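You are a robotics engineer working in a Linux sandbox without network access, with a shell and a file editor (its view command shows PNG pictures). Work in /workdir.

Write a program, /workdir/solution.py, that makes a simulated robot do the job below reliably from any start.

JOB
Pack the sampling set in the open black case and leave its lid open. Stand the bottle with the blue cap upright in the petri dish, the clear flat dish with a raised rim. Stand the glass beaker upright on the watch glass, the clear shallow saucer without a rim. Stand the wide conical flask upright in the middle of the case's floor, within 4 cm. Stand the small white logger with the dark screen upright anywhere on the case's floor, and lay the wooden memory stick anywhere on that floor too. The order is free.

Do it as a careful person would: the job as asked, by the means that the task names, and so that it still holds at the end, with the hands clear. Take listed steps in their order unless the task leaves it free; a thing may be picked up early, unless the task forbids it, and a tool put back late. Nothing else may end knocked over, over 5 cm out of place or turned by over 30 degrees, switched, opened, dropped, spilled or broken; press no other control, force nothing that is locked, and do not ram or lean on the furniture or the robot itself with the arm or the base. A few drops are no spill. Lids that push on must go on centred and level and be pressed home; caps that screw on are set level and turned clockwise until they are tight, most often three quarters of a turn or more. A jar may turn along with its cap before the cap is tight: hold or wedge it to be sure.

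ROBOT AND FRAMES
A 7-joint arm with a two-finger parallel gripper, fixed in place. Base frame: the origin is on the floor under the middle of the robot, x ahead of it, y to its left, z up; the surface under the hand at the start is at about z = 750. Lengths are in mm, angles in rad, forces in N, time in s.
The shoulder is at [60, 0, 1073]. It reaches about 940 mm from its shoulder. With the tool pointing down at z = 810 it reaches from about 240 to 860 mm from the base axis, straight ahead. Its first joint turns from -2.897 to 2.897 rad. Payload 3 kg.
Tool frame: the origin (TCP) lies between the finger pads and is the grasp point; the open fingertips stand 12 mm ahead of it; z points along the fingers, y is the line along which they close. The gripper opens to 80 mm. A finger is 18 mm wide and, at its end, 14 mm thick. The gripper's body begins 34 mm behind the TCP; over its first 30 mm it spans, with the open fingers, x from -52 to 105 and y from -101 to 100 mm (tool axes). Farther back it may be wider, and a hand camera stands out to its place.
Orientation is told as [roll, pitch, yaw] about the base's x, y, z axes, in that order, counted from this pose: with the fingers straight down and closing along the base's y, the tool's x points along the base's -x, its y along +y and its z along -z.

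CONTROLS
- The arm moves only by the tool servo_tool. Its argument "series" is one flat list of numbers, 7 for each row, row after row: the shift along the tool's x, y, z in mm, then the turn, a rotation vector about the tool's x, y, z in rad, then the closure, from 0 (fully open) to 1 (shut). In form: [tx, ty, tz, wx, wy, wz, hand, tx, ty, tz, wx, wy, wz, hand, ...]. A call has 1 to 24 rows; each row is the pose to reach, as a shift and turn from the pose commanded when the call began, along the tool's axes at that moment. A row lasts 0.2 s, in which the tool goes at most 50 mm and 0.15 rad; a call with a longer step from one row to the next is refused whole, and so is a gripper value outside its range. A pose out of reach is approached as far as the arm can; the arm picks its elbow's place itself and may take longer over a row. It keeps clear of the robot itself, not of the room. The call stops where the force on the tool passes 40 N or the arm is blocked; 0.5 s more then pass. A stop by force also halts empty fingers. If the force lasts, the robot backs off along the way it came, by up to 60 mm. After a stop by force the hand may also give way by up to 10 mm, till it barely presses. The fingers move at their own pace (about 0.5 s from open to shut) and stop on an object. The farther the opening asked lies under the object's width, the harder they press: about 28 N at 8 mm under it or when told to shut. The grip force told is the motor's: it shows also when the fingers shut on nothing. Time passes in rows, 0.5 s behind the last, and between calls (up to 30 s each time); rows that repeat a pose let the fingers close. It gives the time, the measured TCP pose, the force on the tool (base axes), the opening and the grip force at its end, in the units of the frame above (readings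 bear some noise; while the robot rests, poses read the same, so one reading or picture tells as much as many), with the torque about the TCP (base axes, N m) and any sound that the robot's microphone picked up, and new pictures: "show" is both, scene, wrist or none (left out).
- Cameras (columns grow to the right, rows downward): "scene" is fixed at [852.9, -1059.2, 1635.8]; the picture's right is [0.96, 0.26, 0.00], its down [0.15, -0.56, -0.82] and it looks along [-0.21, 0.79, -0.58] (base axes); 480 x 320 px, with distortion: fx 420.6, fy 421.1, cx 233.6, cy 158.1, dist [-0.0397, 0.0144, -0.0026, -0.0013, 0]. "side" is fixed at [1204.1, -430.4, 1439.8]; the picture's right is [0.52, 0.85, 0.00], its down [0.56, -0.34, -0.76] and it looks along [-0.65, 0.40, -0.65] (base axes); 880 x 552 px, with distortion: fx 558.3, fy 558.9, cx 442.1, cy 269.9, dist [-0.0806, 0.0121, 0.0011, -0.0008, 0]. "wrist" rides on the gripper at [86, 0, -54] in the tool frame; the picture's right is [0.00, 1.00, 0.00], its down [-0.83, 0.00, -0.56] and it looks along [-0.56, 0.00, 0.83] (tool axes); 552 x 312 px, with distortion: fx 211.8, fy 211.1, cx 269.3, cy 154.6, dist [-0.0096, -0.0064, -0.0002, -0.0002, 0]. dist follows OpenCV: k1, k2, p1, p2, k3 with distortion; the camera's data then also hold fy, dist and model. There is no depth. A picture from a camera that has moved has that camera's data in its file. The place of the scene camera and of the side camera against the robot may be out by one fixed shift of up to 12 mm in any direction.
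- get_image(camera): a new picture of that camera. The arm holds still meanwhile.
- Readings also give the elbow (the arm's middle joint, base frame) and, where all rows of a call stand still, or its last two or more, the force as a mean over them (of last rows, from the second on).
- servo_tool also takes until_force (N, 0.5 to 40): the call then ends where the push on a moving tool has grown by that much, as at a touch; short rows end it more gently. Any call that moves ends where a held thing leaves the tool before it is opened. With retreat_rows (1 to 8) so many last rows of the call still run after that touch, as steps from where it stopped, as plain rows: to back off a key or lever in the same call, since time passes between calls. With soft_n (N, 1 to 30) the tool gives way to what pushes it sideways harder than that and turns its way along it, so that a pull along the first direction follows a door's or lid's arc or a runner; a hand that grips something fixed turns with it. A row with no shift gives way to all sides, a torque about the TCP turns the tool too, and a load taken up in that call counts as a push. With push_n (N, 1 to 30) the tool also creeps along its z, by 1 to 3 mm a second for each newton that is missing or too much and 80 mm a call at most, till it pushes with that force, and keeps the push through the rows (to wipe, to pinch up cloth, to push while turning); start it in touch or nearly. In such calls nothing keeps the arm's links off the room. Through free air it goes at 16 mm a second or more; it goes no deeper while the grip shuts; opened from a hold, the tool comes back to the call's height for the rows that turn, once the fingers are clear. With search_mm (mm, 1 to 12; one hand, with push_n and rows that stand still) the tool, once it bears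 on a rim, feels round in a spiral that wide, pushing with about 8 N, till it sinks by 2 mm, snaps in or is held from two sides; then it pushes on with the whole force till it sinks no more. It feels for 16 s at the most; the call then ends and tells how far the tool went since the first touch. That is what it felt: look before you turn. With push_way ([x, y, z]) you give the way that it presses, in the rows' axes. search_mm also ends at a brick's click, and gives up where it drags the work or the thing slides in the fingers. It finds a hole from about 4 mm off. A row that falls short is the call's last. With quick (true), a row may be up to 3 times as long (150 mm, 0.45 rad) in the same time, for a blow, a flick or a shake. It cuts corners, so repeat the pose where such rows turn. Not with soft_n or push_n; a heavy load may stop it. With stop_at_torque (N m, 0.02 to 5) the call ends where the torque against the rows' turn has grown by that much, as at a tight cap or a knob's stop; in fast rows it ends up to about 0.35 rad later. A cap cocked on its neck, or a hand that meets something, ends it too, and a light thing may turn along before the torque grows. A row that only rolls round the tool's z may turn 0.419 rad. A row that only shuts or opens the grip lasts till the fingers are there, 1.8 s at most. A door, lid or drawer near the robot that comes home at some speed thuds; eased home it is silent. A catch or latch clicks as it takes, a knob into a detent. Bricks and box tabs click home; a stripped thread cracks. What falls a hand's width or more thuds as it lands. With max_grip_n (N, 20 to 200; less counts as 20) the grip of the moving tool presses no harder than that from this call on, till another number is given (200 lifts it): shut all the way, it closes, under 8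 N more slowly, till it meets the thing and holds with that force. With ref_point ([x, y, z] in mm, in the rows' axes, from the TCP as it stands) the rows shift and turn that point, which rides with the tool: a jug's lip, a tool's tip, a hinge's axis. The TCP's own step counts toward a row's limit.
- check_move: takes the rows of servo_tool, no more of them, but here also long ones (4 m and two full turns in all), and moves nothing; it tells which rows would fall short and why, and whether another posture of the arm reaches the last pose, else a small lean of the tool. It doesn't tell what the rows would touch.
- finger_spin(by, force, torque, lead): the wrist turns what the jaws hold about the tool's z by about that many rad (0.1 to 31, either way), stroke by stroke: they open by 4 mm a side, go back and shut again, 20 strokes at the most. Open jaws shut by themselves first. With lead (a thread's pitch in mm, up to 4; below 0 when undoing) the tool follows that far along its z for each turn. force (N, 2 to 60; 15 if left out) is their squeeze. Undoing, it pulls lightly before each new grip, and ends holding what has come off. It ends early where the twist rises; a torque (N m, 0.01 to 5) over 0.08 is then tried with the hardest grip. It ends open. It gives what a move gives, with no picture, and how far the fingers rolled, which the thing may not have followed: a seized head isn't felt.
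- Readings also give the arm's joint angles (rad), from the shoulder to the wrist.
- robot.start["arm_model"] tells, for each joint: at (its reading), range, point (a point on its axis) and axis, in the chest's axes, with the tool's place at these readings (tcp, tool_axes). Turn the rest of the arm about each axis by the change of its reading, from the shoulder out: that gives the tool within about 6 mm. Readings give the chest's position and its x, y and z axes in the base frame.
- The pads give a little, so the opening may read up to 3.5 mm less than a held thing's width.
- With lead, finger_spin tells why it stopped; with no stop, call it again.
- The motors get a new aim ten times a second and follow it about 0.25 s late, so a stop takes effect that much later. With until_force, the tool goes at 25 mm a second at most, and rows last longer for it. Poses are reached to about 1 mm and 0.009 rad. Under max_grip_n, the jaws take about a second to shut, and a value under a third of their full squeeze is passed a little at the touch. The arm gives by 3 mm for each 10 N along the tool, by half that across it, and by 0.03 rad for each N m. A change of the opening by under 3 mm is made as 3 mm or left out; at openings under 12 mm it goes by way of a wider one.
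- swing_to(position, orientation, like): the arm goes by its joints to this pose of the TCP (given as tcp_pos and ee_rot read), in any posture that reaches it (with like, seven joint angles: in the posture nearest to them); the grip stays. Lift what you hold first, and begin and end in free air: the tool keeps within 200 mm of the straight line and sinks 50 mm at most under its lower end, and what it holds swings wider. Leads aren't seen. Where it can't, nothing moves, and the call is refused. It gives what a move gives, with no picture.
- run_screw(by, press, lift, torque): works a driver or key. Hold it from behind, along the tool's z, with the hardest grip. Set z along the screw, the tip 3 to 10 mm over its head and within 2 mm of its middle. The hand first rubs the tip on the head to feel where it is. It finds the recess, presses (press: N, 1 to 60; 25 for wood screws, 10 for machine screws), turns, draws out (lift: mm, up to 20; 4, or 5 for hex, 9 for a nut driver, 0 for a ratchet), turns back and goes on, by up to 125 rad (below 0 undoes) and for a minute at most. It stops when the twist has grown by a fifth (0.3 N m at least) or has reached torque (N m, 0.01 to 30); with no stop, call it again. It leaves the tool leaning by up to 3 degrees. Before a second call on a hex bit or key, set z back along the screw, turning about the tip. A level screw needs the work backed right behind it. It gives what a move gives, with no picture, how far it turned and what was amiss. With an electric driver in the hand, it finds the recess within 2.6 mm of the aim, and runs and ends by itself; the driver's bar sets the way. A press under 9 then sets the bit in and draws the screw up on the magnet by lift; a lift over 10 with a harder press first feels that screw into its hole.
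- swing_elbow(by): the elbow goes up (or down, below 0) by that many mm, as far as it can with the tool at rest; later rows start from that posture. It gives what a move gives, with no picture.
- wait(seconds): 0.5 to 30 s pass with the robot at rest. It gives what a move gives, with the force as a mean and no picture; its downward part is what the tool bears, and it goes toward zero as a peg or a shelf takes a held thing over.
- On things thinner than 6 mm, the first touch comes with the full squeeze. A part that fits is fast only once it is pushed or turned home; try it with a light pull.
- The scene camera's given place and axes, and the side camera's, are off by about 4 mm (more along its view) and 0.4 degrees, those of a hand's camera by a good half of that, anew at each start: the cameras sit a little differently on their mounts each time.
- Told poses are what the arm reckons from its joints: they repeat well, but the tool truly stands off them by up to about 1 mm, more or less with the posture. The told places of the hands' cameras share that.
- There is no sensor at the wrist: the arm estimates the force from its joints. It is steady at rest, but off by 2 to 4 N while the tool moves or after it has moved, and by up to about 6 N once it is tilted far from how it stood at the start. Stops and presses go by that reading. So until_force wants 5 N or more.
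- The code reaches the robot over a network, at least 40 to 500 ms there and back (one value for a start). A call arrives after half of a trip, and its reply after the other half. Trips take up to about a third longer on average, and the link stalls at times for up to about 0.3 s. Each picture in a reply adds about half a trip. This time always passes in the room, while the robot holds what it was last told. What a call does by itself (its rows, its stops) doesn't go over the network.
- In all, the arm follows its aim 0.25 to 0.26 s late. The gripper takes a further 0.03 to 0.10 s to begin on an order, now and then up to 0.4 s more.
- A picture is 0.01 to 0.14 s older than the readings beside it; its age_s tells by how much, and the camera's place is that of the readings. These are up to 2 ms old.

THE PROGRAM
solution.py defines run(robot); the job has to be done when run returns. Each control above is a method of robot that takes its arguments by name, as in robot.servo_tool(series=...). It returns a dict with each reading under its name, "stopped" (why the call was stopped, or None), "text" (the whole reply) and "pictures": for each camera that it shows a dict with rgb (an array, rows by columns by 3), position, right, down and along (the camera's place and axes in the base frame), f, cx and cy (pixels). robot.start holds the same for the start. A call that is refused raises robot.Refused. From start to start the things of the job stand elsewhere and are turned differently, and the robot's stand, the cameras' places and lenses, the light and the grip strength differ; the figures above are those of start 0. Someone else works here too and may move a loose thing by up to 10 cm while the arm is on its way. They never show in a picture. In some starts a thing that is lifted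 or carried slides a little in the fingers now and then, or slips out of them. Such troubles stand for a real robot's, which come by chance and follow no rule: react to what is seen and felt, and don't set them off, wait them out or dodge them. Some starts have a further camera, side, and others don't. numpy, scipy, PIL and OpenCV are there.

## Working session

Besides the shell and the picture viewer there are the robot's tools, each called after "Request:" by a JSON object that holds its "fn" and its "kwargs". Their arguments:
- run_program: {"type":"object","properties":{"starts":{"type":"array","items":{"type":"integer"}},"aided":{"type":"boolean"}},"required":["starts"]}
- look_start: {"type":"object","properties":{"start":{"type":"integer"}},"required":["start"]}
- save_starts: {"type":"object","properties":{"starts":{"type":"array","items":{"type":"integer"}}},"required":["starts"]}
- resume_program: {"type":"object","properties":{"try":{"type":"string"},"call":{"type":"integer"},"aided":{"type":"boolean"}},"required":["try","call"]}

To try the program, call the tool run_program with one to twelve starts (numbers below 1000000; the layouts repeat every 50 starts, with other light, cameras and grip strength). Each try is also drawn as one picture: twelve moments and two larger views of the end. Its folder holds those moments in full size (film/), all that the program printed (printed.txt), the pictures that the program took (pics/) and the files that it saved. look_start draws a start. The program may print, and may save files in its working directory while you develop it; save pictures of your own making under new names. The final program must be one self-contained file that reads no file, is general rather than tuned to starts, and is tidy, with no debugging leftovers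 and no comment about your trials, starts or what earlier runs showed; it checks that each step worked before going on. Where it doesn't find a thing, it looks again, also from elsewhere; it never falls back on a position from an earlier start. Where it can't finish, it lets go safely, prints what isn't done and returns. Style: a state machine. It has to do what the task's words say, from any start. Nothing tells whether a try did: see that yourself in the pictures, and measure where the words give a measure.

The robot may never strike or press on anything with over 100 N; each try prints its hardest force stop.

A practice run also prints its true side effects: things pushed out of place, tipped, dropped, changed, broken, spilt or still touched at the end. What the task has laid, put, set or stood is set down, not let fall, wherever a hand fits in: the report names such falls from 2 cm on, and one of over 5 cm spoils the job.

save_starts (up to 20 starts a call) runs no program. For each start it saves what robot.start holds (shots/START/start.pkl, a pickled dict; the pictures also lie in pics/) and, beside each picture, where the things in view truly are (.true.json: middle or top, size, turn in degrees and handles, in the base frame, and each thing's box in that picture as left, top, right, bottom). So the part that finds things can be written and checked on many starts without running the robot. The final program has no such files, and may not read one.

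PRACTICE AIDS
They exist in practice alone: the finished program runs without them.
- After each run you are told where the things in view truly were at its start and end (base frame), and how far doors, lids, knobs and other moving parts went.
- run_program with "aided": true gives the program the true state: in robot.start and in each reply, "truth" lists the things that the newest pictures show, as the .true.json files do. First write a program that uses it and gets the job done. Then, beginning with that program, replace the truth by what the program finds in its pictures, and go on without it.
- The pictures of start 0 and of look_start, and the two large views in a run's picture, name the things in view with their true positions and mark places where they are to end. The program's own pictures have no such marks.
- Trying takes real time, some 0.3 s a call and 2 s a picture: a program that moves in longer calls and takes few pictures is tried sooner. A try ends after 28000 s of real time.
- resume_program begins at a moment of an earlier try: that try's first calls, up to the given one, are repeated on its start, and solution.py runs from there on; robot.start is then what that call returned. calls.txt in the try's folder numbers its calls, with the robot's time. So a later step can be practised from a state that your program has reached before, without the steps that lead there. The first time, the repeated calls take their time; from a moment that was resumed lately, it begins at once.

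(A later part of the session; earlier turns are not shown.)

```bash
cd /workdir && wc -l src/*.py x/dev.py && cat src/j_job.py
```

```text
  194 src/a_arm.py
  125 src/b_shapes.py
  319 src/c_view.py
   68 src/d_find.py
  118 src/d_looks.py
   85 src/d_more.py
  103 src/e_things.py
  179 src/f_plan.py
  188 src/g_world.py
  123 src/g_zroom.py
   78 src/h_robot.py
  130 src/i_scout.py
  189 src/j_job.py
   81 x/dev.py
 1980 total


# ---------------------------------------------------------------- the job

MOST_SETBACKS = 6


class Packer:
    """The job as a state machine: each state is a method that returns the next one, or None at the end."""

    def __init__(self, robot):
        self.arm, self.world = Arm(robot), World()
        self.scout = Scout(self.arm, self.world)
        self.setbacks, self.unreviewed = Counter(), set()
        self.kind = self.move = self.path = self.berth = None

    def run(self):
        state = self.survey
        while state:
            state = state()

    def survey(self):
        """Find the furniture and the things to pack."""
        if not self.scout.find_furniture():
            return self.finish
        self.scout.find_vessels()
        self.scout.find_small_things()
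        self.world.unseen = []
        return self.inspect_case

    def inspect_case(self):
        """Find the dishes, and see whether the black box leaves room for the vessels."""
        self.arm.jaws(FULL_OPENING)
        self.scout.find_in_case()
        if not box_in_the_way(self.world) or self.setbacks[BOX] >= 2:
            return self.choose
        self.kind = BOX
        self.setbacks[BOX] += 1
        if not Footprint(self.world.box).on_side:
            return self.push_box
        self.move = plan_box_shift(self.world, self.arm.joints, self.arm.opening)
        return self.approach if self.move else self.choose

    def push_box(self):
        """Push the flat box a little off the middle with shut fingers."""
        arm, plan = self.arm, plan_box_push(self.world, self.arm.joints)
        if not plan:
            return self.choose
        swings, (above, _, before, pushed) = plan
        arm.jaws(0)
        if arm.swing(swings):
            if arm.slide((before, 6), until_force=8):
                arm.slide((pushed, 3), until_force=7)
            arm.slide((before, 10), (above, 12))
        return self.inspect_case

    def choose(self):
        """Take up the first thing that is still to be packed and can be."""
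        world, hand = self.world, (self.arm.joints, self.arm.opening)
        for self.kind in PACKING_ORDER:
            kind = self.kind
            if kind in world.packed or kind not in world.spots or not world.has_berth(kind) or self.setbacks[kind] > MOST_SETBACKS:
                continue
            if kind is BEAKER and not self.scout.spout_known:
                return self.examine
            self.move = plan_picking(world, kind, *hand) or plan_freeing(world, kind, *hand)
            if self.move:
                return self.approach
        return self.review

    def examine(self):
        """Find the beaker's spout, since the open fingers only fit beside it."""
        return self.choose if self.scout.find_spout() else self.relocate

    def approach(self):
        """Bring the open hand before the thing and see that it is still there."""
        arm, kind = self.arm, self.kind
        arm.jaws(max(arm.asked, self.move.grip.opening))
        if not arm.swing(self.move.swings):
            return self.relocate
        demands = (0.2, 5) if self.setbacks[kind] else (0.3, 4)
        return self.grasp if kind is BOX or self.scout.confirm(kind, arm.view(), *demands) else self.relocate

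    def relocate(self):
        """Look for a thing that may not be where it was thought to be."""
        world, kind = self.world, self.kind
        if kind is BOX:
            return self.inspect_case
        self.setbacks[kind] += 1
        if not self.scout.find_again(kind, world.spots[kind]):
            del world.spots[kind]
        elif world.in_place(kind):
            world.packed.add(kind)
        return self.choose

    def grasp(self):
        """Close the hand on the thing and lift it."""
        arm, stance = self.arm, stance_at(self.world.spots[self.kind], self.move.held)
        arm.jaws(self.move.grip.opening)
        arm.slide((backed_off(stance, 30), 12))
        arm.slide((stance, 5), until_force=7)
        if np.linalg.norm(arm.tool[:3, 3] - stance[:3]) < 3:
            arm.jaws(0)
            if self.holding() and arm.slide((shifted(stance, LIFT * UP), 8)) and self.holding():
                return self.carry if self.move.shift is None else self.shift
        self.let_go()
        return self.relocate

    def shift(self):
        """Take the thing a short way and stand it down again."""
        *track, low = self.move.shift
        self.arm.slide(*[(stance, 5) for stance in track], until_force=10)
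        self.touch_down(low)
        self.world.spots[self.kind][:2] = (self.arm.aim @ inverse(stance_pose(self.move.held)))[:2, 3]
        self.let_go()
        return self.relocate

    def carry(self):
        """Swing the thing over its berth."""
        for _ in range(4):
            plan = plan_placing(self.world, self.kind, self.move.held, self.move.grip, self.arm.joints)
            if not plan:
                break
            swings, self.path, self.berth = plan
            arrived = self.arm.swing(swings)
            if not self.holding():
                return self.recover
            if arrived:
                self.arm.view()
                return self.set_down
        return self.finish

    def set_down(self):
        """Lower the thing till it touches, and let go."""
        self.arm.slide(*[(stance, 12) for stance in self.path[1:4]])
        self.arm.view()
        self.touch_down(self.path[SET_STEP])
        self.let_go()
        self.world.spots[self.kind], self.scout.evidence[self.kind] = self.berth, []
        self.unreviewed = set(PACKING_ORDER)
        return self.check

    def check(self):
        """See that the thing stands where it should."""
        if self.scout.confirm(self.kind, self.arm.view(), 0.25, 6) and self.world.in_place(self.kind):
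            self.world.packed.add(self.kind)
            return self.choose
        return self.relocate

    def recover(self):
        """Look for a thing that has slipped out of the hand."""
        self.world.spots[self.kind] = np.array([*self.arm.tool[:2, 3], BENCH_Z, 0])
        self.arm.jaws(FULL_OPENING)
        return self.relocate

    def review(self):
        """Look the case over from above, and see to any packed thing that doesn't show in its place."""
        world, doubtful = self.world, self.unreviewed & self.world.packed
        self.arm.jaws(FULL_OPENING)
        for views in self.scout.tour(world.case, CASE_STOPS, 1) if doubtful else ():
            doubtful = {kind for kind in doubtful if not self.scout.confirm(kind, views[-1], 0.3, 4)}
            if not doubtful:
                break
        self.unreviewed = doubtful
        if not doubtful:
            return self.finish
        self.kind = self.unreviewed.pop()
        world.packed.remove(self.kind)
        return self.relocate

    def finish(self):
        left = [kind.name for kind in PACKING_ORDER if kind not in self.world.packed]
        print("Not done: " + ", ".join(left) if left else "All five things are packed.")

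    def holding(self):
        return abs(self.arm.opening - self.move.grip.width) < 6

    def touch_down(self, low):
        """Lower what is held till it meets its support, which should be at that stance."""
        above = shifted(low, min(5, self.arm.aim[2, 3] - low[2]) * UP)
        self.arm.slide((above, 3), (shifted(low, -8 * UP), 1), until_force=5)

    def let_go(self):
        self.arm.jaws(self.move.grip.opening)
        self.arm.slide((backed_off(self.arm.stance, APPROACH), 12))


def run(robot):
    Packer(robot).run()
```

```bash
cd /workdir && cat src/g_zroom.py && cat t20.py
```

```text
# ---------------------------------------------------------------- making room

MOST_SHIFT, MOST_TURN = 45.0, np.radians(26)


def plan_shift(world, kind, tracks, costs, joints, opening, pitch=0.0):
    """The move that takes a thing a short way along one of the tracks of spots, and levels its pitch; or None."""
    options, beside = [], world.solids(without=[kind, *SEAT], floors=False)
    for grip in kind.grips:
        picks, cost = pick_ways(world, kind, grip)
        i, j = grid(best_of(cost, 10), np.arange(len(tracks))).astype(int).T
        stances = stance_at(tracks[j], grip.stances[i, None])
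        stances[..., 4] -= pitch * np.cos(grip.stances[i, 3:4])
        paths = np.concatenate([picks[i], straight(picks[i, -1], *np.swapaxes(stances, 0, 1), count=3),
                                straight(stances[:, -1], backed_off(stances[:, -1], APPROACH), count=2)], 1)
        gap = Space(beside, grip.width, kind, grip.stances[0]).hand_gap(paths[:, GRIP_STEP:-2])
        space = Space(world.solids(without=[kind]), grip.opening)
        blocked = (gap.min(1) < np.minimum(3, gap[:, 0] - 3)) | (space.hand_gap(paths).min(1) < 1)
        cost = np.where(blocked, np.inf, cost[i] + costs[j])
        keep = best_of(cost, 30)
        index, postures, cost = space.entries(paths[keep], cost[keep], GRIP_STEP)
        if len(cost):
            options.append((cost.min(), grip, grip.stances[i[keep[index]]], stances[keep[index]], postures, cost))
    for _, grip, helds, stances, postures, cost in sorted(options, key=lambda o: o[0])[:4]:
        route = Space(world.solids(), max(opening, grip.opening)).route(joints, postures, cost)
        if route:
            return Move(grip, helds[route[1]], route[0], stances[route[1]])
    return None


def plan_freeing(world, kind, joints, opening):
    """The move that stands a hemmed-in vessel a little aside on the bench, from where it can be packed; or None."""
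    spots = shifted(world.spots[kind], np.vstack([ring(way, 0, 16) for way in (50, 80, 110, 140)]))
    x, y, z = apply(inverse(world.workstation), spots[:, :3]).T
    gap = clearance(spots[:, None, :3] + kind.cover[:, :3], kind.cover[:, 3], world.solids([kind], floors=False), 90.0)
    cost = np.where((np.abs(x - 130) < 165) & (np.abs(y + 540) < 270) & (z < 1) & (gap > 25), 60 / gap.clip(1), np.inf)
    for spot in spots[best_of(cost, 10)]:
        tracks = np.array([[shifted(spot, LIFT * UP), spot]])
        move, after = plan_shift(world, kind, tracks, np.zeros(1), joints, opening), copy(world)
        after.spots = {**world.spots, kind: spot}
        if move and plan_picking(after, kind, joints, opening):
            return move
    return None


class Footprint:
    """The black box seen from above: its spot, its pitch and its half sides."""

    def __init__(self, blocks):
        middle = blocks[0].frame @ pose(at=(0, 0, -12))
        self.on_side, self.pitch = abs(middle[2, 2]) < 0.5, -np.arcsin(middle[2, 0])
        self.half = np.array([76, 27 if self.on_side else 43.5])
        self.spot = shifted(spot_of(middle), -(43.5 if self.on_side else 26) * UP)

    def offsets(self, points, spots):
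        """For the box at each of the spots, the level ways from it to the points."""
        local = apply(inverse(spot_frame(spots)), points) * (1, 1, 0)
        local[..., :2] -= local[..., :2].clip(-self.half, self.half)
        return local @ np.swapaxes(turn(2, spots[..., 3]), -1, -2)

    def gaps(self, points, spots):
        return np.linalg.norm(self.offsets(points, spots), axis=-1)


def flask_berths(world):
    """The flask's berths that keep clear of the dishes."""
    points = world.berths(FLASK)[0]
    return points[np.all([np.linalg.norm(points - world.spots[dish][:3], axis=1) > FLASK.radius + dish.radius + 3
                          for dish in SEAT], 0)]


def box_in_the_way(world):
    """Whether the box covers a dish or leaves no room for the flask."""
    if not all(kind in world.spots for kind in (BOX, *SEAT)):
        return False
    box = Footprint(world.box)
    dishes = box.gaps([world.spots[dish][:3] for dish in SEAT], box.spot)
    return dishes.min() < 33 or box.gaps(flask_berths(world), box.spot).max() < FLASK.radius + 3.5


def plan_box_shift(world, joints, opening):
    """The move that clears the dishes and the middle of a box on its side, yet keeps it about in its place; or None."""
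    box, steps = Footprint(world.box), np.arange(-MOST_SHIFT, MOST_SHIFT + 1, 2)
    changes = grid(steps, steps, [FLOOR_LEVEL - box.spot[2]], np.linspace(-MOST_TURN, MOST_TURN, 13))
    spots, across = box.spot + changes, turn(2, box.spot[3])[:, 1] * box.half[1]
    swung = turn(2, changes[:, 3]) @ across - across
    way = np.maximum(*(np.linalg.norm(changes[:, :3] + side * swung, axis=1) for side in (1, -1)))
    corners = apply(inverse(world.case) @ spot_frame(spots), grid(*[(-h, h) for h in box.half], [0]))
    dishes = world.in_case([world.spots[dish][:3] for dish in SEAT])
    radii = np.array([dish.radius for dish in SEAT])
    cornered = np.column_stack([np.sign(dishes[:, 0]) * np.minimum(np.abs(dishes[:, 0]) + 8, 138 - radii),
                                np.minimum(dishes[:, 1] + 8, 71), dishes[:, 2]])
    spare = np.minimum((box.gaps(apply(world.case, cornered), spots) - radii).min(1) + 2,
                       box.gaps(flask_berths(world), spots).max(1) - FLASK.radius - 3)
    fits = (np.abs(corners[..., :2]) < (136, 116)).all((1, 2)) & (way < MOST_SHIFT) & (spare > 0)
    cost = np.where(fits, way / 100 - np.minimum(spare, 10) / 4, np.inf)
    keep = best_of(cost, 4)
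    offsets = box.offsets(apply(world.case, cornered), spots[keep])
    away = -12 * unit(offsets[np.arange(len(keep)), np.linalg.norm(offsets, axis=-1).argmin(1)])
    tracks = np.stack([shifted(spots[keep], shift) for shift in (away + LIFT * UP, away + 4 * UP, 4 * UP, 0 * UP)], 1)
    return plan_shift(world, BOX, tracks, cost[keep], joints, opening, box.pitch) if len(keep) else None


def plan_box_push(world, joints):
    """The swings and the stances by which shut fingers push a flat box off the middle of the case; or None."""
    box, berths = Footprint(world.box), flask_berths(world)
    berth, frame = berths[np.argmax(box.gaps(berths, box.spot))], spot_frame(box.spot)
    local = apply(inverse(frame), [berth])[0, :2]
    face = np.argmax(np.abs(local) - box.half)
    out, touch = np.sign(local[face]) * frame[:3, face], local.clip(25 - box.half, box.half - 25)
    touch[face] = np.sign(local[face]) * box.half[face]
    depth = min(FLASK.radius + 16 - box.gaps([berth], box.spot)[0], 30)
    stances = grid(*apply(frame, [(*touch, 0)])[0, :2, None], [FLOOR_LEVEL + 28], box.spot[3] + np.arange(4) * QUARTER, tilts(0, 12, 24))
    stances = shifted(stances, np.outer(np.abs(out @ stance_pose(stances)[:, :3, :3]) @ (9, 14, 12), out))
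    before = shifted(stances, 14 * out)
    paths = np.stack([backed_off(before, APPROACH), backed_off(before, APPROACH / 2), before, shifted(stances, -depth * out)], 1)
    space = Space(world.solids(without=[BOX]), 0)
    gap = np.minimum(space.hand_gap(paths).min(1), Space(world.box, 0).hand_gap(paths[:, :3]).min(1))
    index, postures, cost = space.entries(paths, crowding(gap, 3) + 2 * np.abs(stances[:, 4]), 2)
    route = Space(world.solids(), 0).route(joints, postures, cost)
    return route and (route[0], paths[index[route[1]]])
from drw import *
for n in (50,68,57,52,67,86,55,75,79,85):
    w,q=load(n);b=Footprint(w.box);t0=time.time();o=f'{n} way {box_in_the_way(w)} side {b.on_side} pitch {np.degrees(b.pitch):.0f}'
    if box_in_the_way(w):
        if b.on_side:
            m=plan_box_shift(w,q,80);o+=f' {m and (np.degrees(m.held[3:]),(m.shift[-1]-stance_at(b.spot,m.held))*(1,1,1,57,57))}'
        else:
            m=plan_box_push(w,q);o+=f' {m and (w.in_case(m[1][2:,:3]).ravel(),np.degrees(m[1][0,3:]))}'
    print(o,f'{time.time()-t0:.0f}s')
w,d=lworld('009_start101','choose',-2);t0=time.time();m=plan_freeing(w,BOTTLE,d['joints'],80);print(m and m.shift,time.time()-t0)
```

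```bash
cd /workdir && cat src/f_plan.py src/g_world.py
```

```text
# ---------------------------------------------------------------- planning moves

TRUNK = [Cone(-400, 130, 105, 105, pose(at=SHOULDER)), Block((-260, -190, 0), (190, 190, 745))]
HAND_CORNERS = np.vstack([balls(grid([0], [-76, 76], [-98, -60]), 30), PALM_BALLS[-3:-2]])
ARM_SLACK = 8.0
SAFE_LEVEL = BENCH_Z + 175
POSTURE_SEEDS = np.vstack([grid([0, 0.6, -0.6, 1.2, -1.2], [1]), grid([0, 0.7, -0.7], [-1])])
LONGEST_SWING = np.array([1.0, 0.9, 1.0, 0.9, 1.4, 1.2, 2.0])


def straight(*stances, count=5):
    """Evenly spaced stances along the lines through the given ones, without the first."""
    share = np.linspace(0, 1, count + 1)[1:, None]
    return np.concatenate([a[..., None, :] + share * (b - a)[..., None, :]
                           for a, b in zip(stances, stances[1:])], -2)


def crowding(gap, least):
    """The cost of coming that close to something; below the least gap it is endless."""
    return np.where(gap < least, np.inf, 10 / np.maximum(gap + 2, 1))


def best_of(costs, count):
    order = np.argsort(costs)[:count]
    return order[np.isfinite(costs[order])]


class Space:
    """The room as it stands for a hand with some opening, and with a thing held by some stance."""

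    def __init__(self, solids, opening, kind=None, held=None):
        self.solids, self.cover, self.upright = list(solids), hand_balls(opening), None
        if kind is not None:
            thing = inverse(stance_pose(held))
            self.cover = np.vstack([self.cover, balls(apply(thing, kind.cover[:, :3]), kind.cover[:, 3])])
            self.upright = thing[:3, 2]

    def tool_gap(self, tools):
        return clearance(apply(tools, self.cover[:, :3]), self.cover[:, 3], self.solids + TRUNK)

    def hand_gap(self, stances):
        return self.tool_gap(stance_pose(stances))

    def arm_gap(self, frames):
        """How far the arm stays from the room and from its own hand."""
        corners = apply(inverse(frames[..., 4, :, :]) @ frames[..., 7, :, :], HAND_CORNERS[:, :3])
        forearm = ARM_BALLS[4]
        apart = np.linalg.norm(corners[..., None, :] - forearm[:, :3], axis=-1) - HAND_CORNERS[:, 3:] - forearm[:, 3]
        return np.minimum(clearance(*arm_balls(frames), self.solids, 40 + ARM_SLACK) - ARM_SLACK, apart.min((-1, -2)) + 10)

    def gap(self, joints):
        frames = link_frames(joints)
        return np.minimum(self.arm_gap(frames), self.tool_gap(frames[..., 7, :, :]))

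    def arm_cost(self, joints):
        """The cost of postures, for nearness to the room, to the joints' limits and to a straight wrist."""
        slack = np.minimum(joints - JOINT_LOW, JOINT_HIGH - joints).min(-1)
        return (crowding(self.arm_gap(link_frames(joints)), 2) + 0.04 / (slack + 0.03)
                + 0.03 / (np.abs(joints[..., 5]) + 0.02) + 0.1 * np.abs(joints[..., 2]))

    def posture_cost(self, stances):
        """The cost of the most natural posture that reaches each stance; endless if there is none."""
        cost = np.full(len(stances), np.inf)
        goals = stance_pose(stances)
        near = np.linalg.norm(goals[:, :3, 3] - 207 * goals[:, :3, 2] - SHOULDER, axis=1) < 805
        for seed in POSTURE_SEEDS:
            todo = np.flatnonzero(near & np.isinf(cost))
            if len(todo):
                joints, reached = natural_joints(goals[todo], *seed)
                cost[todo[reached]] = self.arm_cost(joints[reached])
        return cost

    def follow(self, joints, paths):
        """The postures in which the arm ends these paths of stances, and the worst cost on the way."""
        joints = np.array(np.broadcast_to(joints, (len(paths), 7)))
        cost = np.zeros(len(paths))
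        for k in range(paths.shape[1]):
            alive = np.flatnonzero(np.isfinite(cost))
            if len(alive):
                after, reached = solve_joints(stance_pose(paths[alive, k]), joints[alive], 8)
                smooth = np.abs(after - joints[alive]).max(1) < 0.4
                joints[alive] = after
                cost[alive] = np.where(reached & smooth, np.maximum(cost[alive], self.arm_cost(after)), np.inf)
        return joints, cost

    def entries(self, paths, costs, tightest=0):
        """Postures from which the arm can follow the paths: each one's path, joints and cost."""
        index = np.tile(np.arange(len(paths)), len(POSTURE_SEEDS))
        joints, reached = natural_joints(stance_pose(paths[index, tightest]), *np.repeat(POSTURE_SEEDS, len(paths), 0).T)
        index, joints = index[reached], joints[reached]
        first, before = self.follow(joints, paths[index, tightest::-1])
        after = self.follow(joints, paths[index, tightest:])[1]
        cost = costs[index] + np.maximum(before, after)
        keep = best_of(cost, 40)
        return index[keep], first[keep], cost[keep]

    def righted(self, tools):
        """The tool poses, turned as little as it takes to hold any load upright."""
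        if self.upright is None:
            return tools
        lean = tools[:, :3, :3] @ self.upright
        axis = np.cross(lean, UP)
        axis *= (np.arccos(np.clip(lean[:, 2], -1, 1)) / (np.linalg.norm(axis, axis=1) + 1e-9))[:, None]
        return pose(from_rotvec(axis) @ tools[:, :3, :3], tools[:, :3, 3])

    def stations(self, joints, goals, count, spread, random):
        """Free postures strewn about the ways from the joints to the goals, any load upright."""
        share = np.clip(random.uniform(-0.25, 1.25, (count, 1)), 0, 1)
        seeds = joints + share * (goals[random.integers(len(goals), size=count)] - joints)
        size = spread * random.uniform(0.1, 1, (count, 1))
        seeds = np.clip(seeds + size * random.normal(0, 0.15, (count, 7)) * LONGEST_SWING, JOINT_LOW, JOINT_HIGH)
        tools = tool_pose(seeds)
        inward = (tools[:, :3, 3] - SHOULDER) * (1, 1, 0) * random.uniform(-0.1, 0.3, (count, 1))
        shift = random.normal(0, 50, (count, 3)) + random.uniform(0, 280, (count, 1)) * UP - inward
        ends = np.tile(np.vstack([joints, goals]), (3, 1))
        rises = np.repeat([60, 110, 170], len(ends) // 3)[:, None] * UP
        tools = np.vstack([moved(tools, size * shift), moved(tool_pose(ends), rises)])
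        found = solve_joints(self.righted(tools), np.vstack([seeds, ends]), 8)[0]
        for _ in range(3):
            found = solve_joints(self.righted(tool_pose(found)), found, 2)[0]
        tools = tool_pose(found)
        return found[(np.abs(self.righted(tools) - tools).max((1, 2)) < 0.03) & (self.gap(found) > 20)]

    def swing_cost(self, a, b, gap_a, gap_b):
        """The cost of going by the joints from postures a to b, whose own gaps are given."""
        share = np.linspace(0, 1, 17)[1:-1, None]
        frames = link_frames(a[:, None] + share * (b - a)[:, None])
        tools, ends = frames[..., 7, :, :], tool_pose(np.stack([a, b], 1))[..., :3, 3]
        gap = np.minimum(self.arm_gap(frames), self.tool_gap(tools))
        away = np.linalg.norm(tools[..., None, :3, 3] - ends[:, None], axis=-1)
        least = np.minimum(18, (np.stack([gap_a, gap_b], 1)[:, None] - 2 + 0.1 * away).min(-1))
        bad = (ends[..., 2].min(1) - tools[..., 2, 3].min(1) > 35) | (away.sum(-1).max(1) > away[:, 0].sum(-1) + 90)
        if self.upright is not None:
            bad |= (tools[..., 2, :3] @ self.upright).min(1) < np.cos(0.17)
        return np.where(bad, np.inf, 3 * (crowding(gap, least) - crowding(40, 0)).mean(1))

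    def skimming(self, nodes):
        """For each pair of postures, the cost of travelling low over the bench between them."""
        tools = tool_pose(nodes)
        low = SAFE_LEVEL - (apply(tools, self.cover[:, :3])[..., 2] - self.cover[:, 3]).min(1)
        depth = np.mean([np.maximum(share * low[:, None] + (1 - share) * low, 0) for share in (0.1, 0.3, 0.5, 0.7, 0.9)], 0)
        return depth * np.linalg.norm(tools[:, None, :2, 3] - tools[:, :2, 3], axis=-1) / 4000

    def route(self, joints, goals, costs):
        """The postures through which the arm swings to the most worthwhile goal, and its index; or None."""
        random = np.random.default_rng(0)
        for count, spread in ((130, 1.0), (260, 1.6), (500, 2.0), (900, 1.4)) if len(goals) else ():
            likely = goals[best_of(costs + 0.4 * np.abs((goals - joints) / LONGEST_SWING).max(1), int(8 * spread))]
            way = self.search(np.vstack([joints, goals, self.stations(joints, likely, count, spread, random)]), costs)
            if way:
                return way
        return None

    def search(self, nodes, costs):
        """The cheapest way from the first node to one of those behind it that have costs, trying few swings."""
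        gaps, goals = self.gap(nodes), np.arange(len(costs)) + 1
        apart = np.abs((nodes[:, None] - nodes) / LONGEST_SWING)
        hoped = np.where(apart.max(-1) < 1, 0.12 + 0.25 * np.linalg.norm(apart, axis=-1) ** 1.5, np.inf)
        hoped += self.skimming(nodes)
        tried, found = np.isinf(hoped) | np.eye(len(nodes), dtype=bool), None
        for batch in (15, 30, 60, 120, 200, 300, 400, 500, 600, 700, 800):
            before = dijkstra(hoped, indices=0)
            after = (dijkstra(hoped, indices=goals) + costs[:, None]).min(0)
            if np.isinf(after[0]) or (found and found[0] < after[0] + 0.1 + batch / 250):
                break
            through = np.where(tried, np.inf, before[:, None] + hoped + after)
            i, j = np.unravel_index(best_of(through.ravel(), batch), through.shape)
            if len(i):
                hoped[i, j] = hoped[j, i] = hoped[i, j] + self.swing_cost(nodes[i], nodes[j], gaps[i], gaps[j])
                tried[i, j] = tried[j, i] = True
            length, previous = dijkstra(np.where(tried, hoped, np.inf), indices=0, return_predecessors=True)
            for goal in best_of(length[goals] + costs, 1):
                way = [goals[goal]]
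                while previous[way[0]] > 0:
                    way.insert(0, previous[way[0]])
                found = length[goals[goal]] + costs[goal], nodes[way], goal
        return found and found[1:]


# ---------------------------------------------------------------- what is known of the room, and how to pack it

FLOOR_LEVEL = BENCH_Z + FLOOR_Z
APPROACH, LIFT = 65.0, 25.0


class World:
    """The frames of the furniture, the spots (x, y, z, yaw) of the things, and what else is in the way."""

    def __init__(self):
        self.workstation = self.case = None
        self.spots, self.packed = {}, set()
        self.box, self.unseen = [], [Block((-2000, -2000, BENCH_Z), (2000, 2000, SAFE_LEVEL))]

    def furniture(self):
        return ([BENCH] + placed(WORKSTATION, self.workstation)
                + placed(CASE_WALLS + [CASE_FLOOR, LID, LID_CATCH], self.case))

    def solids(self, without=(), floors=True):
        found = [s for s in self.furniture() if floors or s.frame[2, 3] + s.half[2] > FLOOR_LEVEL + 1]
        for kind, spot in self.spots.items():
            if kind not in without:
                found += self.box if kind is BOX else placed(kind.solids, spot_frame(spot))
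        return found + self.unseen

    def blinds(self):
        """The solids that may hide things from a camera."""
        return placed([COMPUTER, MONITOR], self.workstation) + placed(CASE_WALLS + [LID], self.case) + self.box

    def ground(self, chart, dishes=True):
        """The level on which a thing would stand in each cell."""
        cells, level = chart.points(BENCH_Z + 10), np.full(chart.shape, BENCH_Z)
        tops = [(KEYBOARD.placed(self.workstation), 24), (COMPUTER.placed(self.workstation), COMPUTER_TOP),
                (CASE_BODY.placed(self.case), FLOOR_Z)]
        tops += [(dish.solids[0].placed(spot_frame(self.spots[dish])), FLOOR_Z + SEAT[dish])
                 for dish in SEAT if dishes and dish in self.spots]
        for solid, top in tops:
            level[solid.distance(cells) < 3] = BENCH_Z + top
        return level

    def in_case(self, points):
        return apply(inverse(self.case), points)

    def has_berth(self, kind):
        return kind not in DISH_FOR or DISH_FOR[kind] in self.spots

    def in_place(self, kind):
        """Whether the thing is known to stand where the job wants it."""
        if kind not in self.spots or not self.has_berth(kind):
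            return False
        spot = self.spots[kind]
        if kind in DISH_FOR:
            return np.linalg.norm(spot[:2] - self.spots[DISH_FOR[kind]][:2]) < 10
        x, y, z = self.in_case(spot[None, :3])[0]
        return abs(z - FLOOR_Z) < 2 and (np.hypot(x, y) < 38 if kind is FLASK else abs(x) < 130 and abs(y) < 110)

    def berths(self, kind):
        """Places on which the thing may be stood, and the cost of each."""
        if kind in DISH_FOR:
            dish = DISH_FOR[kind]
            return (self.spots[dish][:3] + SEAT[dish] * UP)[None], np.zeros(1)
        if kind is FLASK:
            local = np.vstack([ring(off, FLOOR_Z, off // 2 + 1) for off in (0, 8, 16, 23, 29, 34)])
            return apply(self.case, local), (local[:, :2] ** 2).sum(1) / 800
        local = grid(np.arange(-112, 113, 16), np.arange(-96, 97, 16), [FLOOR_Z])
        return apply(self.case, local), np.zeros(len(local))

    def kept_free(self, kind):
        """The room that the things still to come will need."""
        solids = []
        for other in (BOTTLE, BEAKER, FLASK):
            if other is not kind and other not in self.packed and self.has_berth(other):
                points, cost = self.berths(other)
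                if other is FLASK:
                    around = self.solids(without=[FLASK, kind], floors=False)
                    cost = cost + crowding(clearance(points[:, None] + FLASK.cover[:, :3], FLASK.cover[:, 3], around), -50)
                solids.append(Cone(0, other.height, 44, 40, pose(at=points[np.argmin(cost)])))
        return solids


def pick_ways(world, kind, grip):
    """Paths from the air into the grip and up again with the thing, and their costs."""
    stances = stance_at(world.spots[kind], grip.stances)
    paths = np.concatenate([backed_off(stances[:, None], np.linspace(APPROACH, 0, 5)[:, None]),
                            straight(stances, shifted(stances, LIFT * UP), count=2)], 1)
    space = Space(world.solids(without=[kind]), grip.opening)
    beside = Space([s for s in space.solids if s.frame[2, 3] + s.half[2] > world.spots[kind][2] + 1], grip.opening)
    cost = grip.cost + crowding(beside.hand_gap(paths).min(1), 1) + np.where(space.hand_gap(stances) < 0, np.inf, 0)
    if kind is BEAKER:
        cost += np.where(np.abs(np.sin(grip.stances[:, 3])) > 0.75, np.inf, 0)
    return paths, cost


def place_ways(world, kind, held, opening):
    """Paths that lower a thing held by that stance onto a berth and back off, their costs and the thing's spots."""
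    points, cost = world.berths(kind)
    pairs = grid(np.arange(len(points)), ALL_YAWS - held[3] + yaw_of(world.case))
    index = pairs[:, 0].astype(int)
    spots, cost = np.column_stack([points[index], pairs[:, 1]]), cost[index]
    without = [kind, DISH_FOR.get(kind)]
    beside, space = world.solids(without, floors=False), Space(world.solids(without), opening)
    if kind not in DISH_FOR:
        cover = apply(spot_frame(spots), kind.cover[:, :3])
        cost = cost + crowding(clearance(cover, kind.cover[:, 3], beside + world.kept_free(kind)), 3)
    stances = stance_at(spots, held)
    keep = best_of(cost, 900)
    cost[keep] += crowding(Space(beside, opening).hand_gap(stances[keep]), 2)
    keep = keep[best_of(cost[keep], 300)]
    keep = keep[best_of(cost[keep] + space.posture_cost(stances[keep]), 40)]
    spots, stances, cost = spots[keep], stances[keep], cost[keep]
    aside = np.zeros((len(spots), 3))
    if kind in DISH_FOR:
        aside = np.vstack([aside - 14 * world.case[:3, 1], aside])
        spots, stances, cost = np.vstack([spots, spots]), np.vstack([stances, stances]), np.append(cost, cost + 2)
    down = straight(shifted(stances, 90 * UP + aside * 4 / 3), shifted(stances, 54 * UP + aside * 2 / 3),
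                    shifted(stances, 18 * UP), stances, count=2)
    paths = np.concatenate([down, straight(stances, backed_off(stances, APPROACH), count=4)], 1)
    gap = Space(beside, opening, kind, held).hand_gap(down)
    least = np.minimum(2, np.maximum(gap[:, -1] - 2, -3)) if kind in DISH_FOR else 2
    cost += np.where((gap.min(1) < least) | (space.hand_gap(paths).min(1) < 0), np.inf, 0)
    keep = best_of(cost, 40)
    return paths[keep], cost[keep], spots[keep]


GRIP_STEP, SET_STEP = 4, 5

# A grip, its stance in the thing's frame, the swings that lead to it, and the stances of a short shift if it is one.
Move = namedtuple("Move", "grip held swings shift")


def plan_placing(world, kind, held, grip, joints):
    """The swings that carry a held thing over its berth, the path from there and the thing's spot; or None."""
    paths, costs, spots = place_ways(world, kind, held, grip.opening)
    space = Space(world.solids(without=[kind]), grip.width, kind, held)
    index, postures, costs = space.entries(paths, costs, SET_STEP)
    route = space.route(joints, postures, costs)
    return route and (route[0], paths[index[route[1]]], spots[index[route[1]]])


def plan_picking(world, kind, joints, opening):
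    """The move that fetches the thing by the best grip by which it can then be packed; or None."""
    space, options, ranked = Space(world.solids(without=[kind]), opening), [], []
    for grip in kind.grips:
        paths, cost = pick_ways(world, kind, grip)
        keep = best_of(cost, 24)
        total = cost[keep] + space.posture_cost(paths[keep, GRIP_STEP])
        if np.isfinite(total).any():
            keep = keep[best_of(total, 14)]
            options.append((total.min(), grip, grip.stances[keep], paths[keep], cost[keep]))
    for least, grip, stances, paths, cost in sorted(options, key=lambda o: o[0]):
        if len(ranked) >= 4 and least + 1.2 > min(r[0] for r in ranked):
            break
        ways, placing, _ = place_ways(world, kind, stances[0], grip.opening)
        placing = space.entries(ways[:8], placing[:8], SET_STEP)[2]
        index, postures, cost = space.entries(paths, cost, GRIP_STEP)
        if len(placing) and len(cost):
            ranked.append((cost.min() + placing.min(), grip, stances[index], paths[index], postures, cost))
    for _, grip, stances, paths, postures, cost in sorted(ranked, key=lambda r: r[0])[:6]:
        route = Space(world.solids(), max(opening, grip.opening)).route(joints, postures, cost)
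        if route:
            swings, k = route
            if plan_placing(world, kind, stances[k], grip, space.follow(postures[k], paths[k, None])[0][0]):
                return Move(grip, stances[k], swings, None)
    return None


def plan_look(world, joints, mount, target, eye):
    """The swings that aim the hand's camera at the target from near the eye; or None."""
    space = Space(world.solids(), FULL_OPENING)
    offsets = np.random.default_rng(0).normal(0, 40, (25, 3)) * np.append(0, np.linspace(0.3, 1.6, 24))[:, None]
    eyes, costs = eye + offsets, np.linalg.norm(offsets, axis=1) / 67
    for solid in world.blinds():
        costs = costs + np.where(solid.hides(target, eyes), np.inf, 0)
    keep = best_of(costs, 25)
    along = target - eyes[keep]
    bearing, dip = np.arctan2(along[:, 1], along[:, 0]), np.arctan2(np.hypot(along[:, 0], along[:, 1]), along[:, 2])
    rolls = ALL_YAWS[::2]
    cameras = pose((turn(2, bearing) @ turn(1, dip))[:, None] @ turn(2, rolls), eyes[keep, None]).reshape(-1, 4, 4)
    tools = cameras @ inverse(mount)
    costs = np.repeat(costs[keep], len(rolls)) + crowding(space.tool_gap(tools), 22) + 0.5 * (1 + tools[:, 2, 2])
    keep = best_of(costs, 300)
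    postures, reached = natural_joints(tools[keep])
    costs = np.where(reached & (space.gap(postures) > 15), costs[keep] + space.arm_cost(postures), np.inf)
    keep = best_of(costs + 0.3 * np.abs((postures - joints) / LONGEST_SWING).max(1), 30)
    route = space.route(joints, postures[keep], costs[keep])
    return route and route[0]
```

```bash
cd /workdir && cat src/b_shapes.py src/e_things.py src/h_robot.py
```

```text
# ---------------------------------------------------------------- solids

class Block:
    """A box between two corners, given in some frame."""

    def __init__(self, low, high, frame=np.eye(4)):
        low, high = np.array(low, float), np.array(high, float)
        self.half = (high - low) / 2
        self.frame = frame @ pose(at=(low + high) / 2)

    def placed(self, frame):
        return Block(-self.half, self.half, frame @ self.frame)

    def local(self, points):
        return (points - self.frame[:3, 3]) @ self.frame[:3, :3]

    def distance(self, points):
        p = self.local(points)
        a, b, c = (np.abs(p[..., k]) - self.half[k] for k in range(3))
        outside = np.sqrt(np.maximum(a, 0) ** 2 + np.maximum(b, 0) ** 2 + np.maximum(c, 0) ** 2)
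        return outside + np.minimum(np.maximum(np.maximum(a, b), c), 0)

    def hides(self, eye, points):
        """Whether the block lies between the eye and each point."""
        a = self.local(eye)
        way = self.local(points) - a
        way = np.where(np.abs(way) < 1e-6, 1e-6, way)
        near, far = (-self.half - a) / way, (self.half - a) / way
        enter, leave = np.minimum(near, far).max(-1), np.maximum(near, far).min(-1)
        return (enter < leave) & (leave > 0) & (enter < 1)


class Cone(Block):
    """A round solid about a frame's z, from one height and radius to another."""

    def __init__(self, z0, z1, r0, r1, frame=np.eye(4)):
        wide = max(r0, r1)
        super().__init__((-wide, -wide, z0), (wide, wide, z1), frame)
        self.radii = r0, r1

    def placed(self, frame):
        return Cone(-self.half[2], self.half[2], *self.radii, frame @ self.frame)

    def distance(self, points):
        p = self.local(points)
        slope = (self.radii[1] - self.radii[0]) / (2 * self.half[2])
        radius = np.mean(self.radii) + slope * np.clip(p[..., 2], -self.half[2], self.half[2])
        a = (np.hypot(p[..., 0], p[..., 1]) - radius) / np.hypot(1, slope)
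        b = np.abs(p[..., 2]) - self.half[2]
        return np.hypot(np.maximum(a, 0), np.maximum(b, 0)) + np.minimum(np.maximum(a, b), 0)

    def hides(self, eye, points):
        share = np.linspace(0, 1, 60)[:, None, None]
        return self.distance(eye + share * (points - eye)).min(0) < 0


def placed(solids, frame):
    return [s.placed(frame) for s in solids]


def clearance(centres, radii, solids, cap=40.0):
    """The least gap, up to cap, between each set of balls (..., n, 3) and the solids."""
    gap = np.full(centres.shape[:-2], cap)
    if not centres.size:
        return gap
    middle = centres.mean(-2)
    spread = (np.linalg.norm(centres - middle[..., None, :], axis=-1) + radii).max(-1)
    for solid in solids:
        near = solid.distance(middle) - spread < gap
        if near.any():
            gap[near] = np.minimum(gap[near], (solid.distance(centres[near]) - radii).min(-1))
    return gap


def ring(radius, z, count=48):
    angle = np.arange(count) * 2 * np.pi / count
    return np.column_stack([radius * np.cos(angle), radius * np.sin(angle), np.full(count, float(z))])


def rounded(half_x, half_y, radius, *levels):
    """The corners of a slab with rounded upright edges."""
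    arc = ring(radius, 0, 24) @ turn(2, 1e-3).T
    plan = arc + np.sign(arc) * (half_x - radius, half_y - radius, 0)
    plan = np.vstack([plan, plan * (1, -1, 1), plan * (-1, 1, 1)])
    return np.vstack([plan + z * UP for z in levels])


def segment(a, b, count):
    return np.linspace(np.array(a, float), np.array(b, float), count)


# ---------------------------------------------------------------- sizes of the furniture and the case

BENCH_Z = 750.0
BENCH = Block((-2000, -2000, -100), (2000, 2000, 0), pose(at=(0, 0, BENCH_Z)))

# The workstation's frame lies on the bench at the computer's front left corner, y towards the wall.
COMPUTER_TOP = 96.0
COMPUTER = Block((0, 0, 0), (338, 298, COMPUTER_TOP))
KEYBOARD = Block((-223, -87, 0), (223, 87, 22), flat_pose(74, -119, 0, 0.025))
MONITOR = Block((-150, 0, 0), (480, 50, 385), pose(turn(0, -0.06), (0, 198, 180)))
ANALYSER = Block((-1100, -240, 0), (-350, 420, 460))
WORKSTATION = [
    COMPUTER, MONITOR, ANALYSER,
    Block((-155, -212, 0), (303, -25, 28)),
    Block((300, -202, 0), (400, -22, 38)),
    Block((140, 215, 0), (205, 280, 300)),
    Block((-1100, -140, 460), (-330, 420, 900)),
    Block((-400, 30, 440), (-120, 420, 900)),
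    Block((-400, 250, 0), (1200, 500, 1000)),
    Block((455, -560, 0), (1200, -140, 45)),
    Block((640, -560, 0), (1200, -140, 130)),
]

# The case's frame lies on the bench under its middle, y towards the hinge.
FLOOR_Z = 4.0
CASE_BODY = Block((-145, -125, 0), (145, 125, 40))
CASE_WALLS = [Block((-145, -125, 0), (145, -119, 40)), Block((-145, 119, 0), (145, 125, 40)),
              Block((-145, -125, 0), (-139, 125, 40)), Block((139, -125, 0), (145, 125, 40))]
CASE_FLOOR = Block((-145, -125, -20), (145, 125, FLOOR_Z))
HINGE = pose(turn(0, np.radians(-100)), (0, 125, 58))
LID = Block((-145, -250, -18), (145, 0, 0), HINGE)
LID_CATCH = Block((-40, -262, -18), (40, -250, 0), HINGE)


# ---------------------------------------------------------------- the things and how they are held

def stance_pose(stance):
    """Tool poses for stances: rows of x, y, z, yaw and tilt."""
    return pose(tool_axes(stance[..., 3], stance[..., 4]), stance[..., :3])


def stance_of(tool):
    yaw = np.arctan2(-tool[0, 1], tool[1, 1])
    return np.array([*tool[:3, 3], yaw, np.arctan2(*-(turn(2, -yaw) @ tool[:3, 2])[::2])])


def stance_at(spot, grip):
    """The stances that take things at spots (x, y, z, yaw) by grips, which are stances in their frames."""
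    spot, grip = np.asarray(spot, float), np.asarray(grip, float)
    at = spot[..., :3] + (turn(2, spot[..., 3]) @ grip[..., :3, None])[..., 0]
    return np.concatenate([at, np.stack(np.broadcast_arrays(spot[..., 3] + grip[..., 3], grip[..., 4]), -1)], -1)


def spot_frame(spot):
    return flat_pose(*np.moveaxis(np.asarray(spot, float), -1, 0))


def spot_of(frame):
    return np.array([*frame[:3, 3], yaw_of(frame)])


def shifted(stance, shift):
    shift = np.asarray(shift, float)
    return stance + np.concatenate([shift, np.zeros(shift.shape[:-1] + (stance.shape[-1] - 3,))], -1)


def backed_off(stance, distance):
    return shifted(stance, -distance * stance_pose(stance)[..., :3, 2])


class Grip:
    """One way to hold a thing: the stances that do it, the width held and how much it is disliked."""

    def __init__(self, yaws, tilt, height, width, opening, cost, back=0.0):
        yaws = np.asarray(yaws, float)
        self.stances = np.column_stack([back * np.cos(yaws), back * np.sin(yaws), np.full(len(yaws), height),
                                        yaws, np.full(len(yaws), tilt)])
        self.width, self.opening, self.cost = width, opening, cost


class Kind:
    """A thing's looks, its shape as solids and as balls in the frame of its foot, and its grips."""

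    def __init__(self, name, looks, solids, cover=None, grips=()):
        self.name, self.looks, self.solids, self.cover = name, looks, solids, cover
        self.radius, self.height = solids[0].half[:2].min(), solids[-1].frame[2, 3] + solids[-1].half[2]
        self.grips = [g for g in grips if clearance(
            apply(stance_pose(g.stances[:1]), PALM_BALLS[:, :3]), PALM_BALLS[:, 3], solids)[0] > 3]


def round_cover(*rings):
    """Balls that line a round thing, ring by ring of radius and height."""
    return np.vstack([balls(ring(r - 6, z, 16 if r > 25 else 8), 6) for r, z in rings])


def block_cover(half_x, half_y, height, radius):
    steps = [np.linspace(low + radius, high - radius, int((high - low) / (3 * radius)) + 2)
             for low, high in ((-half_x, half_x), (-half_y, half_y), (0, height))]
    return balls(np.unique(grid(*steps), axis=0), radius + 0.5)


ALL_YAWS = np.radians(np.arange(0, 360, 15))
ALONG, ACROSS = np.array([0, np.pi]), np.array([QUARTER, -QUARTER])


def tilts(*degrees):
    return np.radians(sorted({sign * d for d in degrees for sign in (1, -1)}))


BOTTLE = Kind("bottle", BOTTLE_LOOKS, [Cone(0, 100, 35, 35), Cone(100, 116, 35, 22), Cone(116, 142, 23.5, 23.5)],
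              round_cover((35, 6), (35, 24), (35, 42), (35, 60), (35, 78), (35, 96), (23.5, 122), (23.5, 136)),
              [Grip(ALL_YAWS, t, 130, 47, 76, abs(t)) for t in tilts(0, 10, 20, 30, 45, 60)])
BEAKER = Kind("beaker", BEAKER_LOOKS, [Cone(0, 95, 35.5, 35.5)],
              round_cover((35, 6), (35, 24), (35, 42), (35, 60), (35, 76), (39, 89)),
              [Grip(ALL_YAWS, t, 80 + 6 * abs(t), 69, 80, 2 * abs(t)) for t in tilts(0, 8, 15, 22, 30, 38)])
FLASK = Kind("flask", FLASK_LOOKS, [Cone(0, 14, 42, 42), Cone(14, 105, 42, 17), Cone(105, 145, 18, 18)],
             round_cover((42, 6), (40, 22), (35, 40), (29, 62), (23, 85), (18, 110), (18, 139)),
             [Grip(ALL_YAWS, t, 126, 33, 70, abs(t)) for t in tilts(0, 15, 30, 45, 60)])
LOGGER = Kind("logger", LOGGER_LOOKS, [Block((-34, -14, 0), (34, 14, 70)), Block((-26, -14, 70), (26, 14, 78))],
              block_cover(34, 14, 76, 6),
              [Grip(ALONG, t, 58, 28, 60, abs(t), np.clip(22 * t, -17, 17)) for t in tilts(0, 15, 30, 42, 52, 62, 72)]
              + [Grip(ACROSS, t, 55, 68, 80, 0.7 + abs(t)) for t in tilts(0, 15, 30, 42, 52, 62, 72)])
STICK = Kind("wooden memory stick", STICK_LOOKS, [Block((-10.5, -32, 0), (10.5, 32, 10))], block_cover(10.5, 32, 10, 4.5),
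             [Grip(yaws, t, 1.5 + 12 * np.cos(t) + 8 * abs(np.sin(t)), width, opening, cost + abs(t))
              for yaws, width, opening, cost in ((ACROSS, 21, 40, 0), (ACROSS, 21, 29, 0.6), (ALONG, 64, 78, 1))
              for t in tilts(0, 12, 24, 36, 48)])
WHITE_STICK = Kind("white memory stick", WHITE_STICK_LOOKS, [Block((-9.5, -22.5, 0), (9.5, 22.5, 8))])
PETRI = Kind("petri dish", PETRI_LOOKS, [Cone(0, 14, 44, 44)])
WATCH_GLASS = Kind("watch glass", WATCH_GLASS_LOOKS, [Cone(0, 13, 40, 40)])
BOX = Kind("black box", None, [Block((-76, -27, 0), (76, 27, 87))], block_cover(76, 27, 87, 9),
           [Grip(ALONG, t, 70, 53, 80, abs(t)) for t in tilts(0, 15, 30)])

PACKING_ORDER = [STICK, LOGGER, BEAKER, BOTTLE, FLASK]
DISH_FOR = {BOTTLE: PETRI, BEAKER: WATCH_GLASS}
SEAT = {PETRI: 4.0, WATCH_GLASS: 9.0}


# ---------------------------------------------------------------- driving the robot

class Arm:
    """The robot's controls, with the last readings and the pose and opening last asked for."""

    def __init__(self, robot):
        self.robot, self.reading = robot, robot.start
        self.aim, self.asked = self.tool, FULL_OPENING
        self.mount = camera_mount(robot.start["pictures"]["wrist"], self.joints, self.tool, self.opening)

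    @property
    def joints(self):
        return np.array(self.reading["joint angles"])

    @property
    def opening(self):
        return self.reading["opening"]

    @property
    def tool(self):
        return pose(Rotation.from_euler("xyz", self.reading["ee_rot"]).as_matrix() @ TOOL_DOWN, self.reading["tcp_pos"])

    @property
    def stance(self):
        return stance_of(self.aim)

    def note(self, reply, aim):
        """Take in a move's reply; true if the tool got where it was sent."""
        self.reading = reply
        arrived = not reply["stopped"] and np.linalg.norm(self.tool[:3, 3] - aim[:3, 3]) < 5
        self.aim = aim if arrived else self.tool
        return arrived

    def swing(self, postures):
        """Go by the joints through the postures; false if that was cut short."""
        for joints in postures:
            goal = tool_pose(joints)
            angles = Rotation.from_matrix(goal[:3, :3] @ TOOL_DOWN).as_euler("xyz")
            try:
                arrived = self.note(self.robot.swing_to(position=goal[:3, 3].tolist(), orientation=angles.tolist(),
                                                        like=joints.tolist()), goal)
            except self.robot.Refused:
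                arrived = self.slide(*[(tool, 25) for tool in tool_pose(segment(self.joints, joints, 9)[1:])])
            if not arrived or np.abs(self.joints - joints).max() > 0.5:
                return False
        return True

    def slide(self, *legs, **options):
        """Go straight through legs of (stance or pose, mm a row); false if that was cut short."""
        poses = [self.aim]
        for goal, pace in legs:
            goal = stance_pose(goal) if goal.ndim == 1 else goal
            way = inverse(poses[-1]) @ goal
            count = int(max(np.linalg.norm(way[:3, 3]) / pace, np.linalg.norm(rotvec(way[:3, :3])) / 0.08) + 0.999)
            first = poses[-1]
            poses += [between(first, goal, (k + 1) / count) for k in range(count)]
        poses = poses[1:] or poses
        for chunk in range(0, len(poses), 24):
            steps = inverse(self.aim) @ np.array(poses[chunk:chunk + 24])
            closure = np.full(len(steps), 1 - self.asked / FULL_OPENING)
            series = np.column_stack([steps[:, :3, 3], rotvec(steps[:, :3, :3]), closure])
            if not self.note(self.robot.servo_tool(series=series.ravel().tolist(), **options), self.aim @ steps[-1]):
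                return False
        return True

    def jaws(self, opening):
        if opening != self.asked:
            self.asked = opening
            self.slide()

    def views_in(self, reply):
        return [View(picture, self.joints, self.opening, self.tool @ self.mount if camera == "wrist" else None)
                for camera, picture in reply["pictures"].items()]

    def view(self):
        return self.views_in(self.robot.get_image(camera="wrist"))[0]
```

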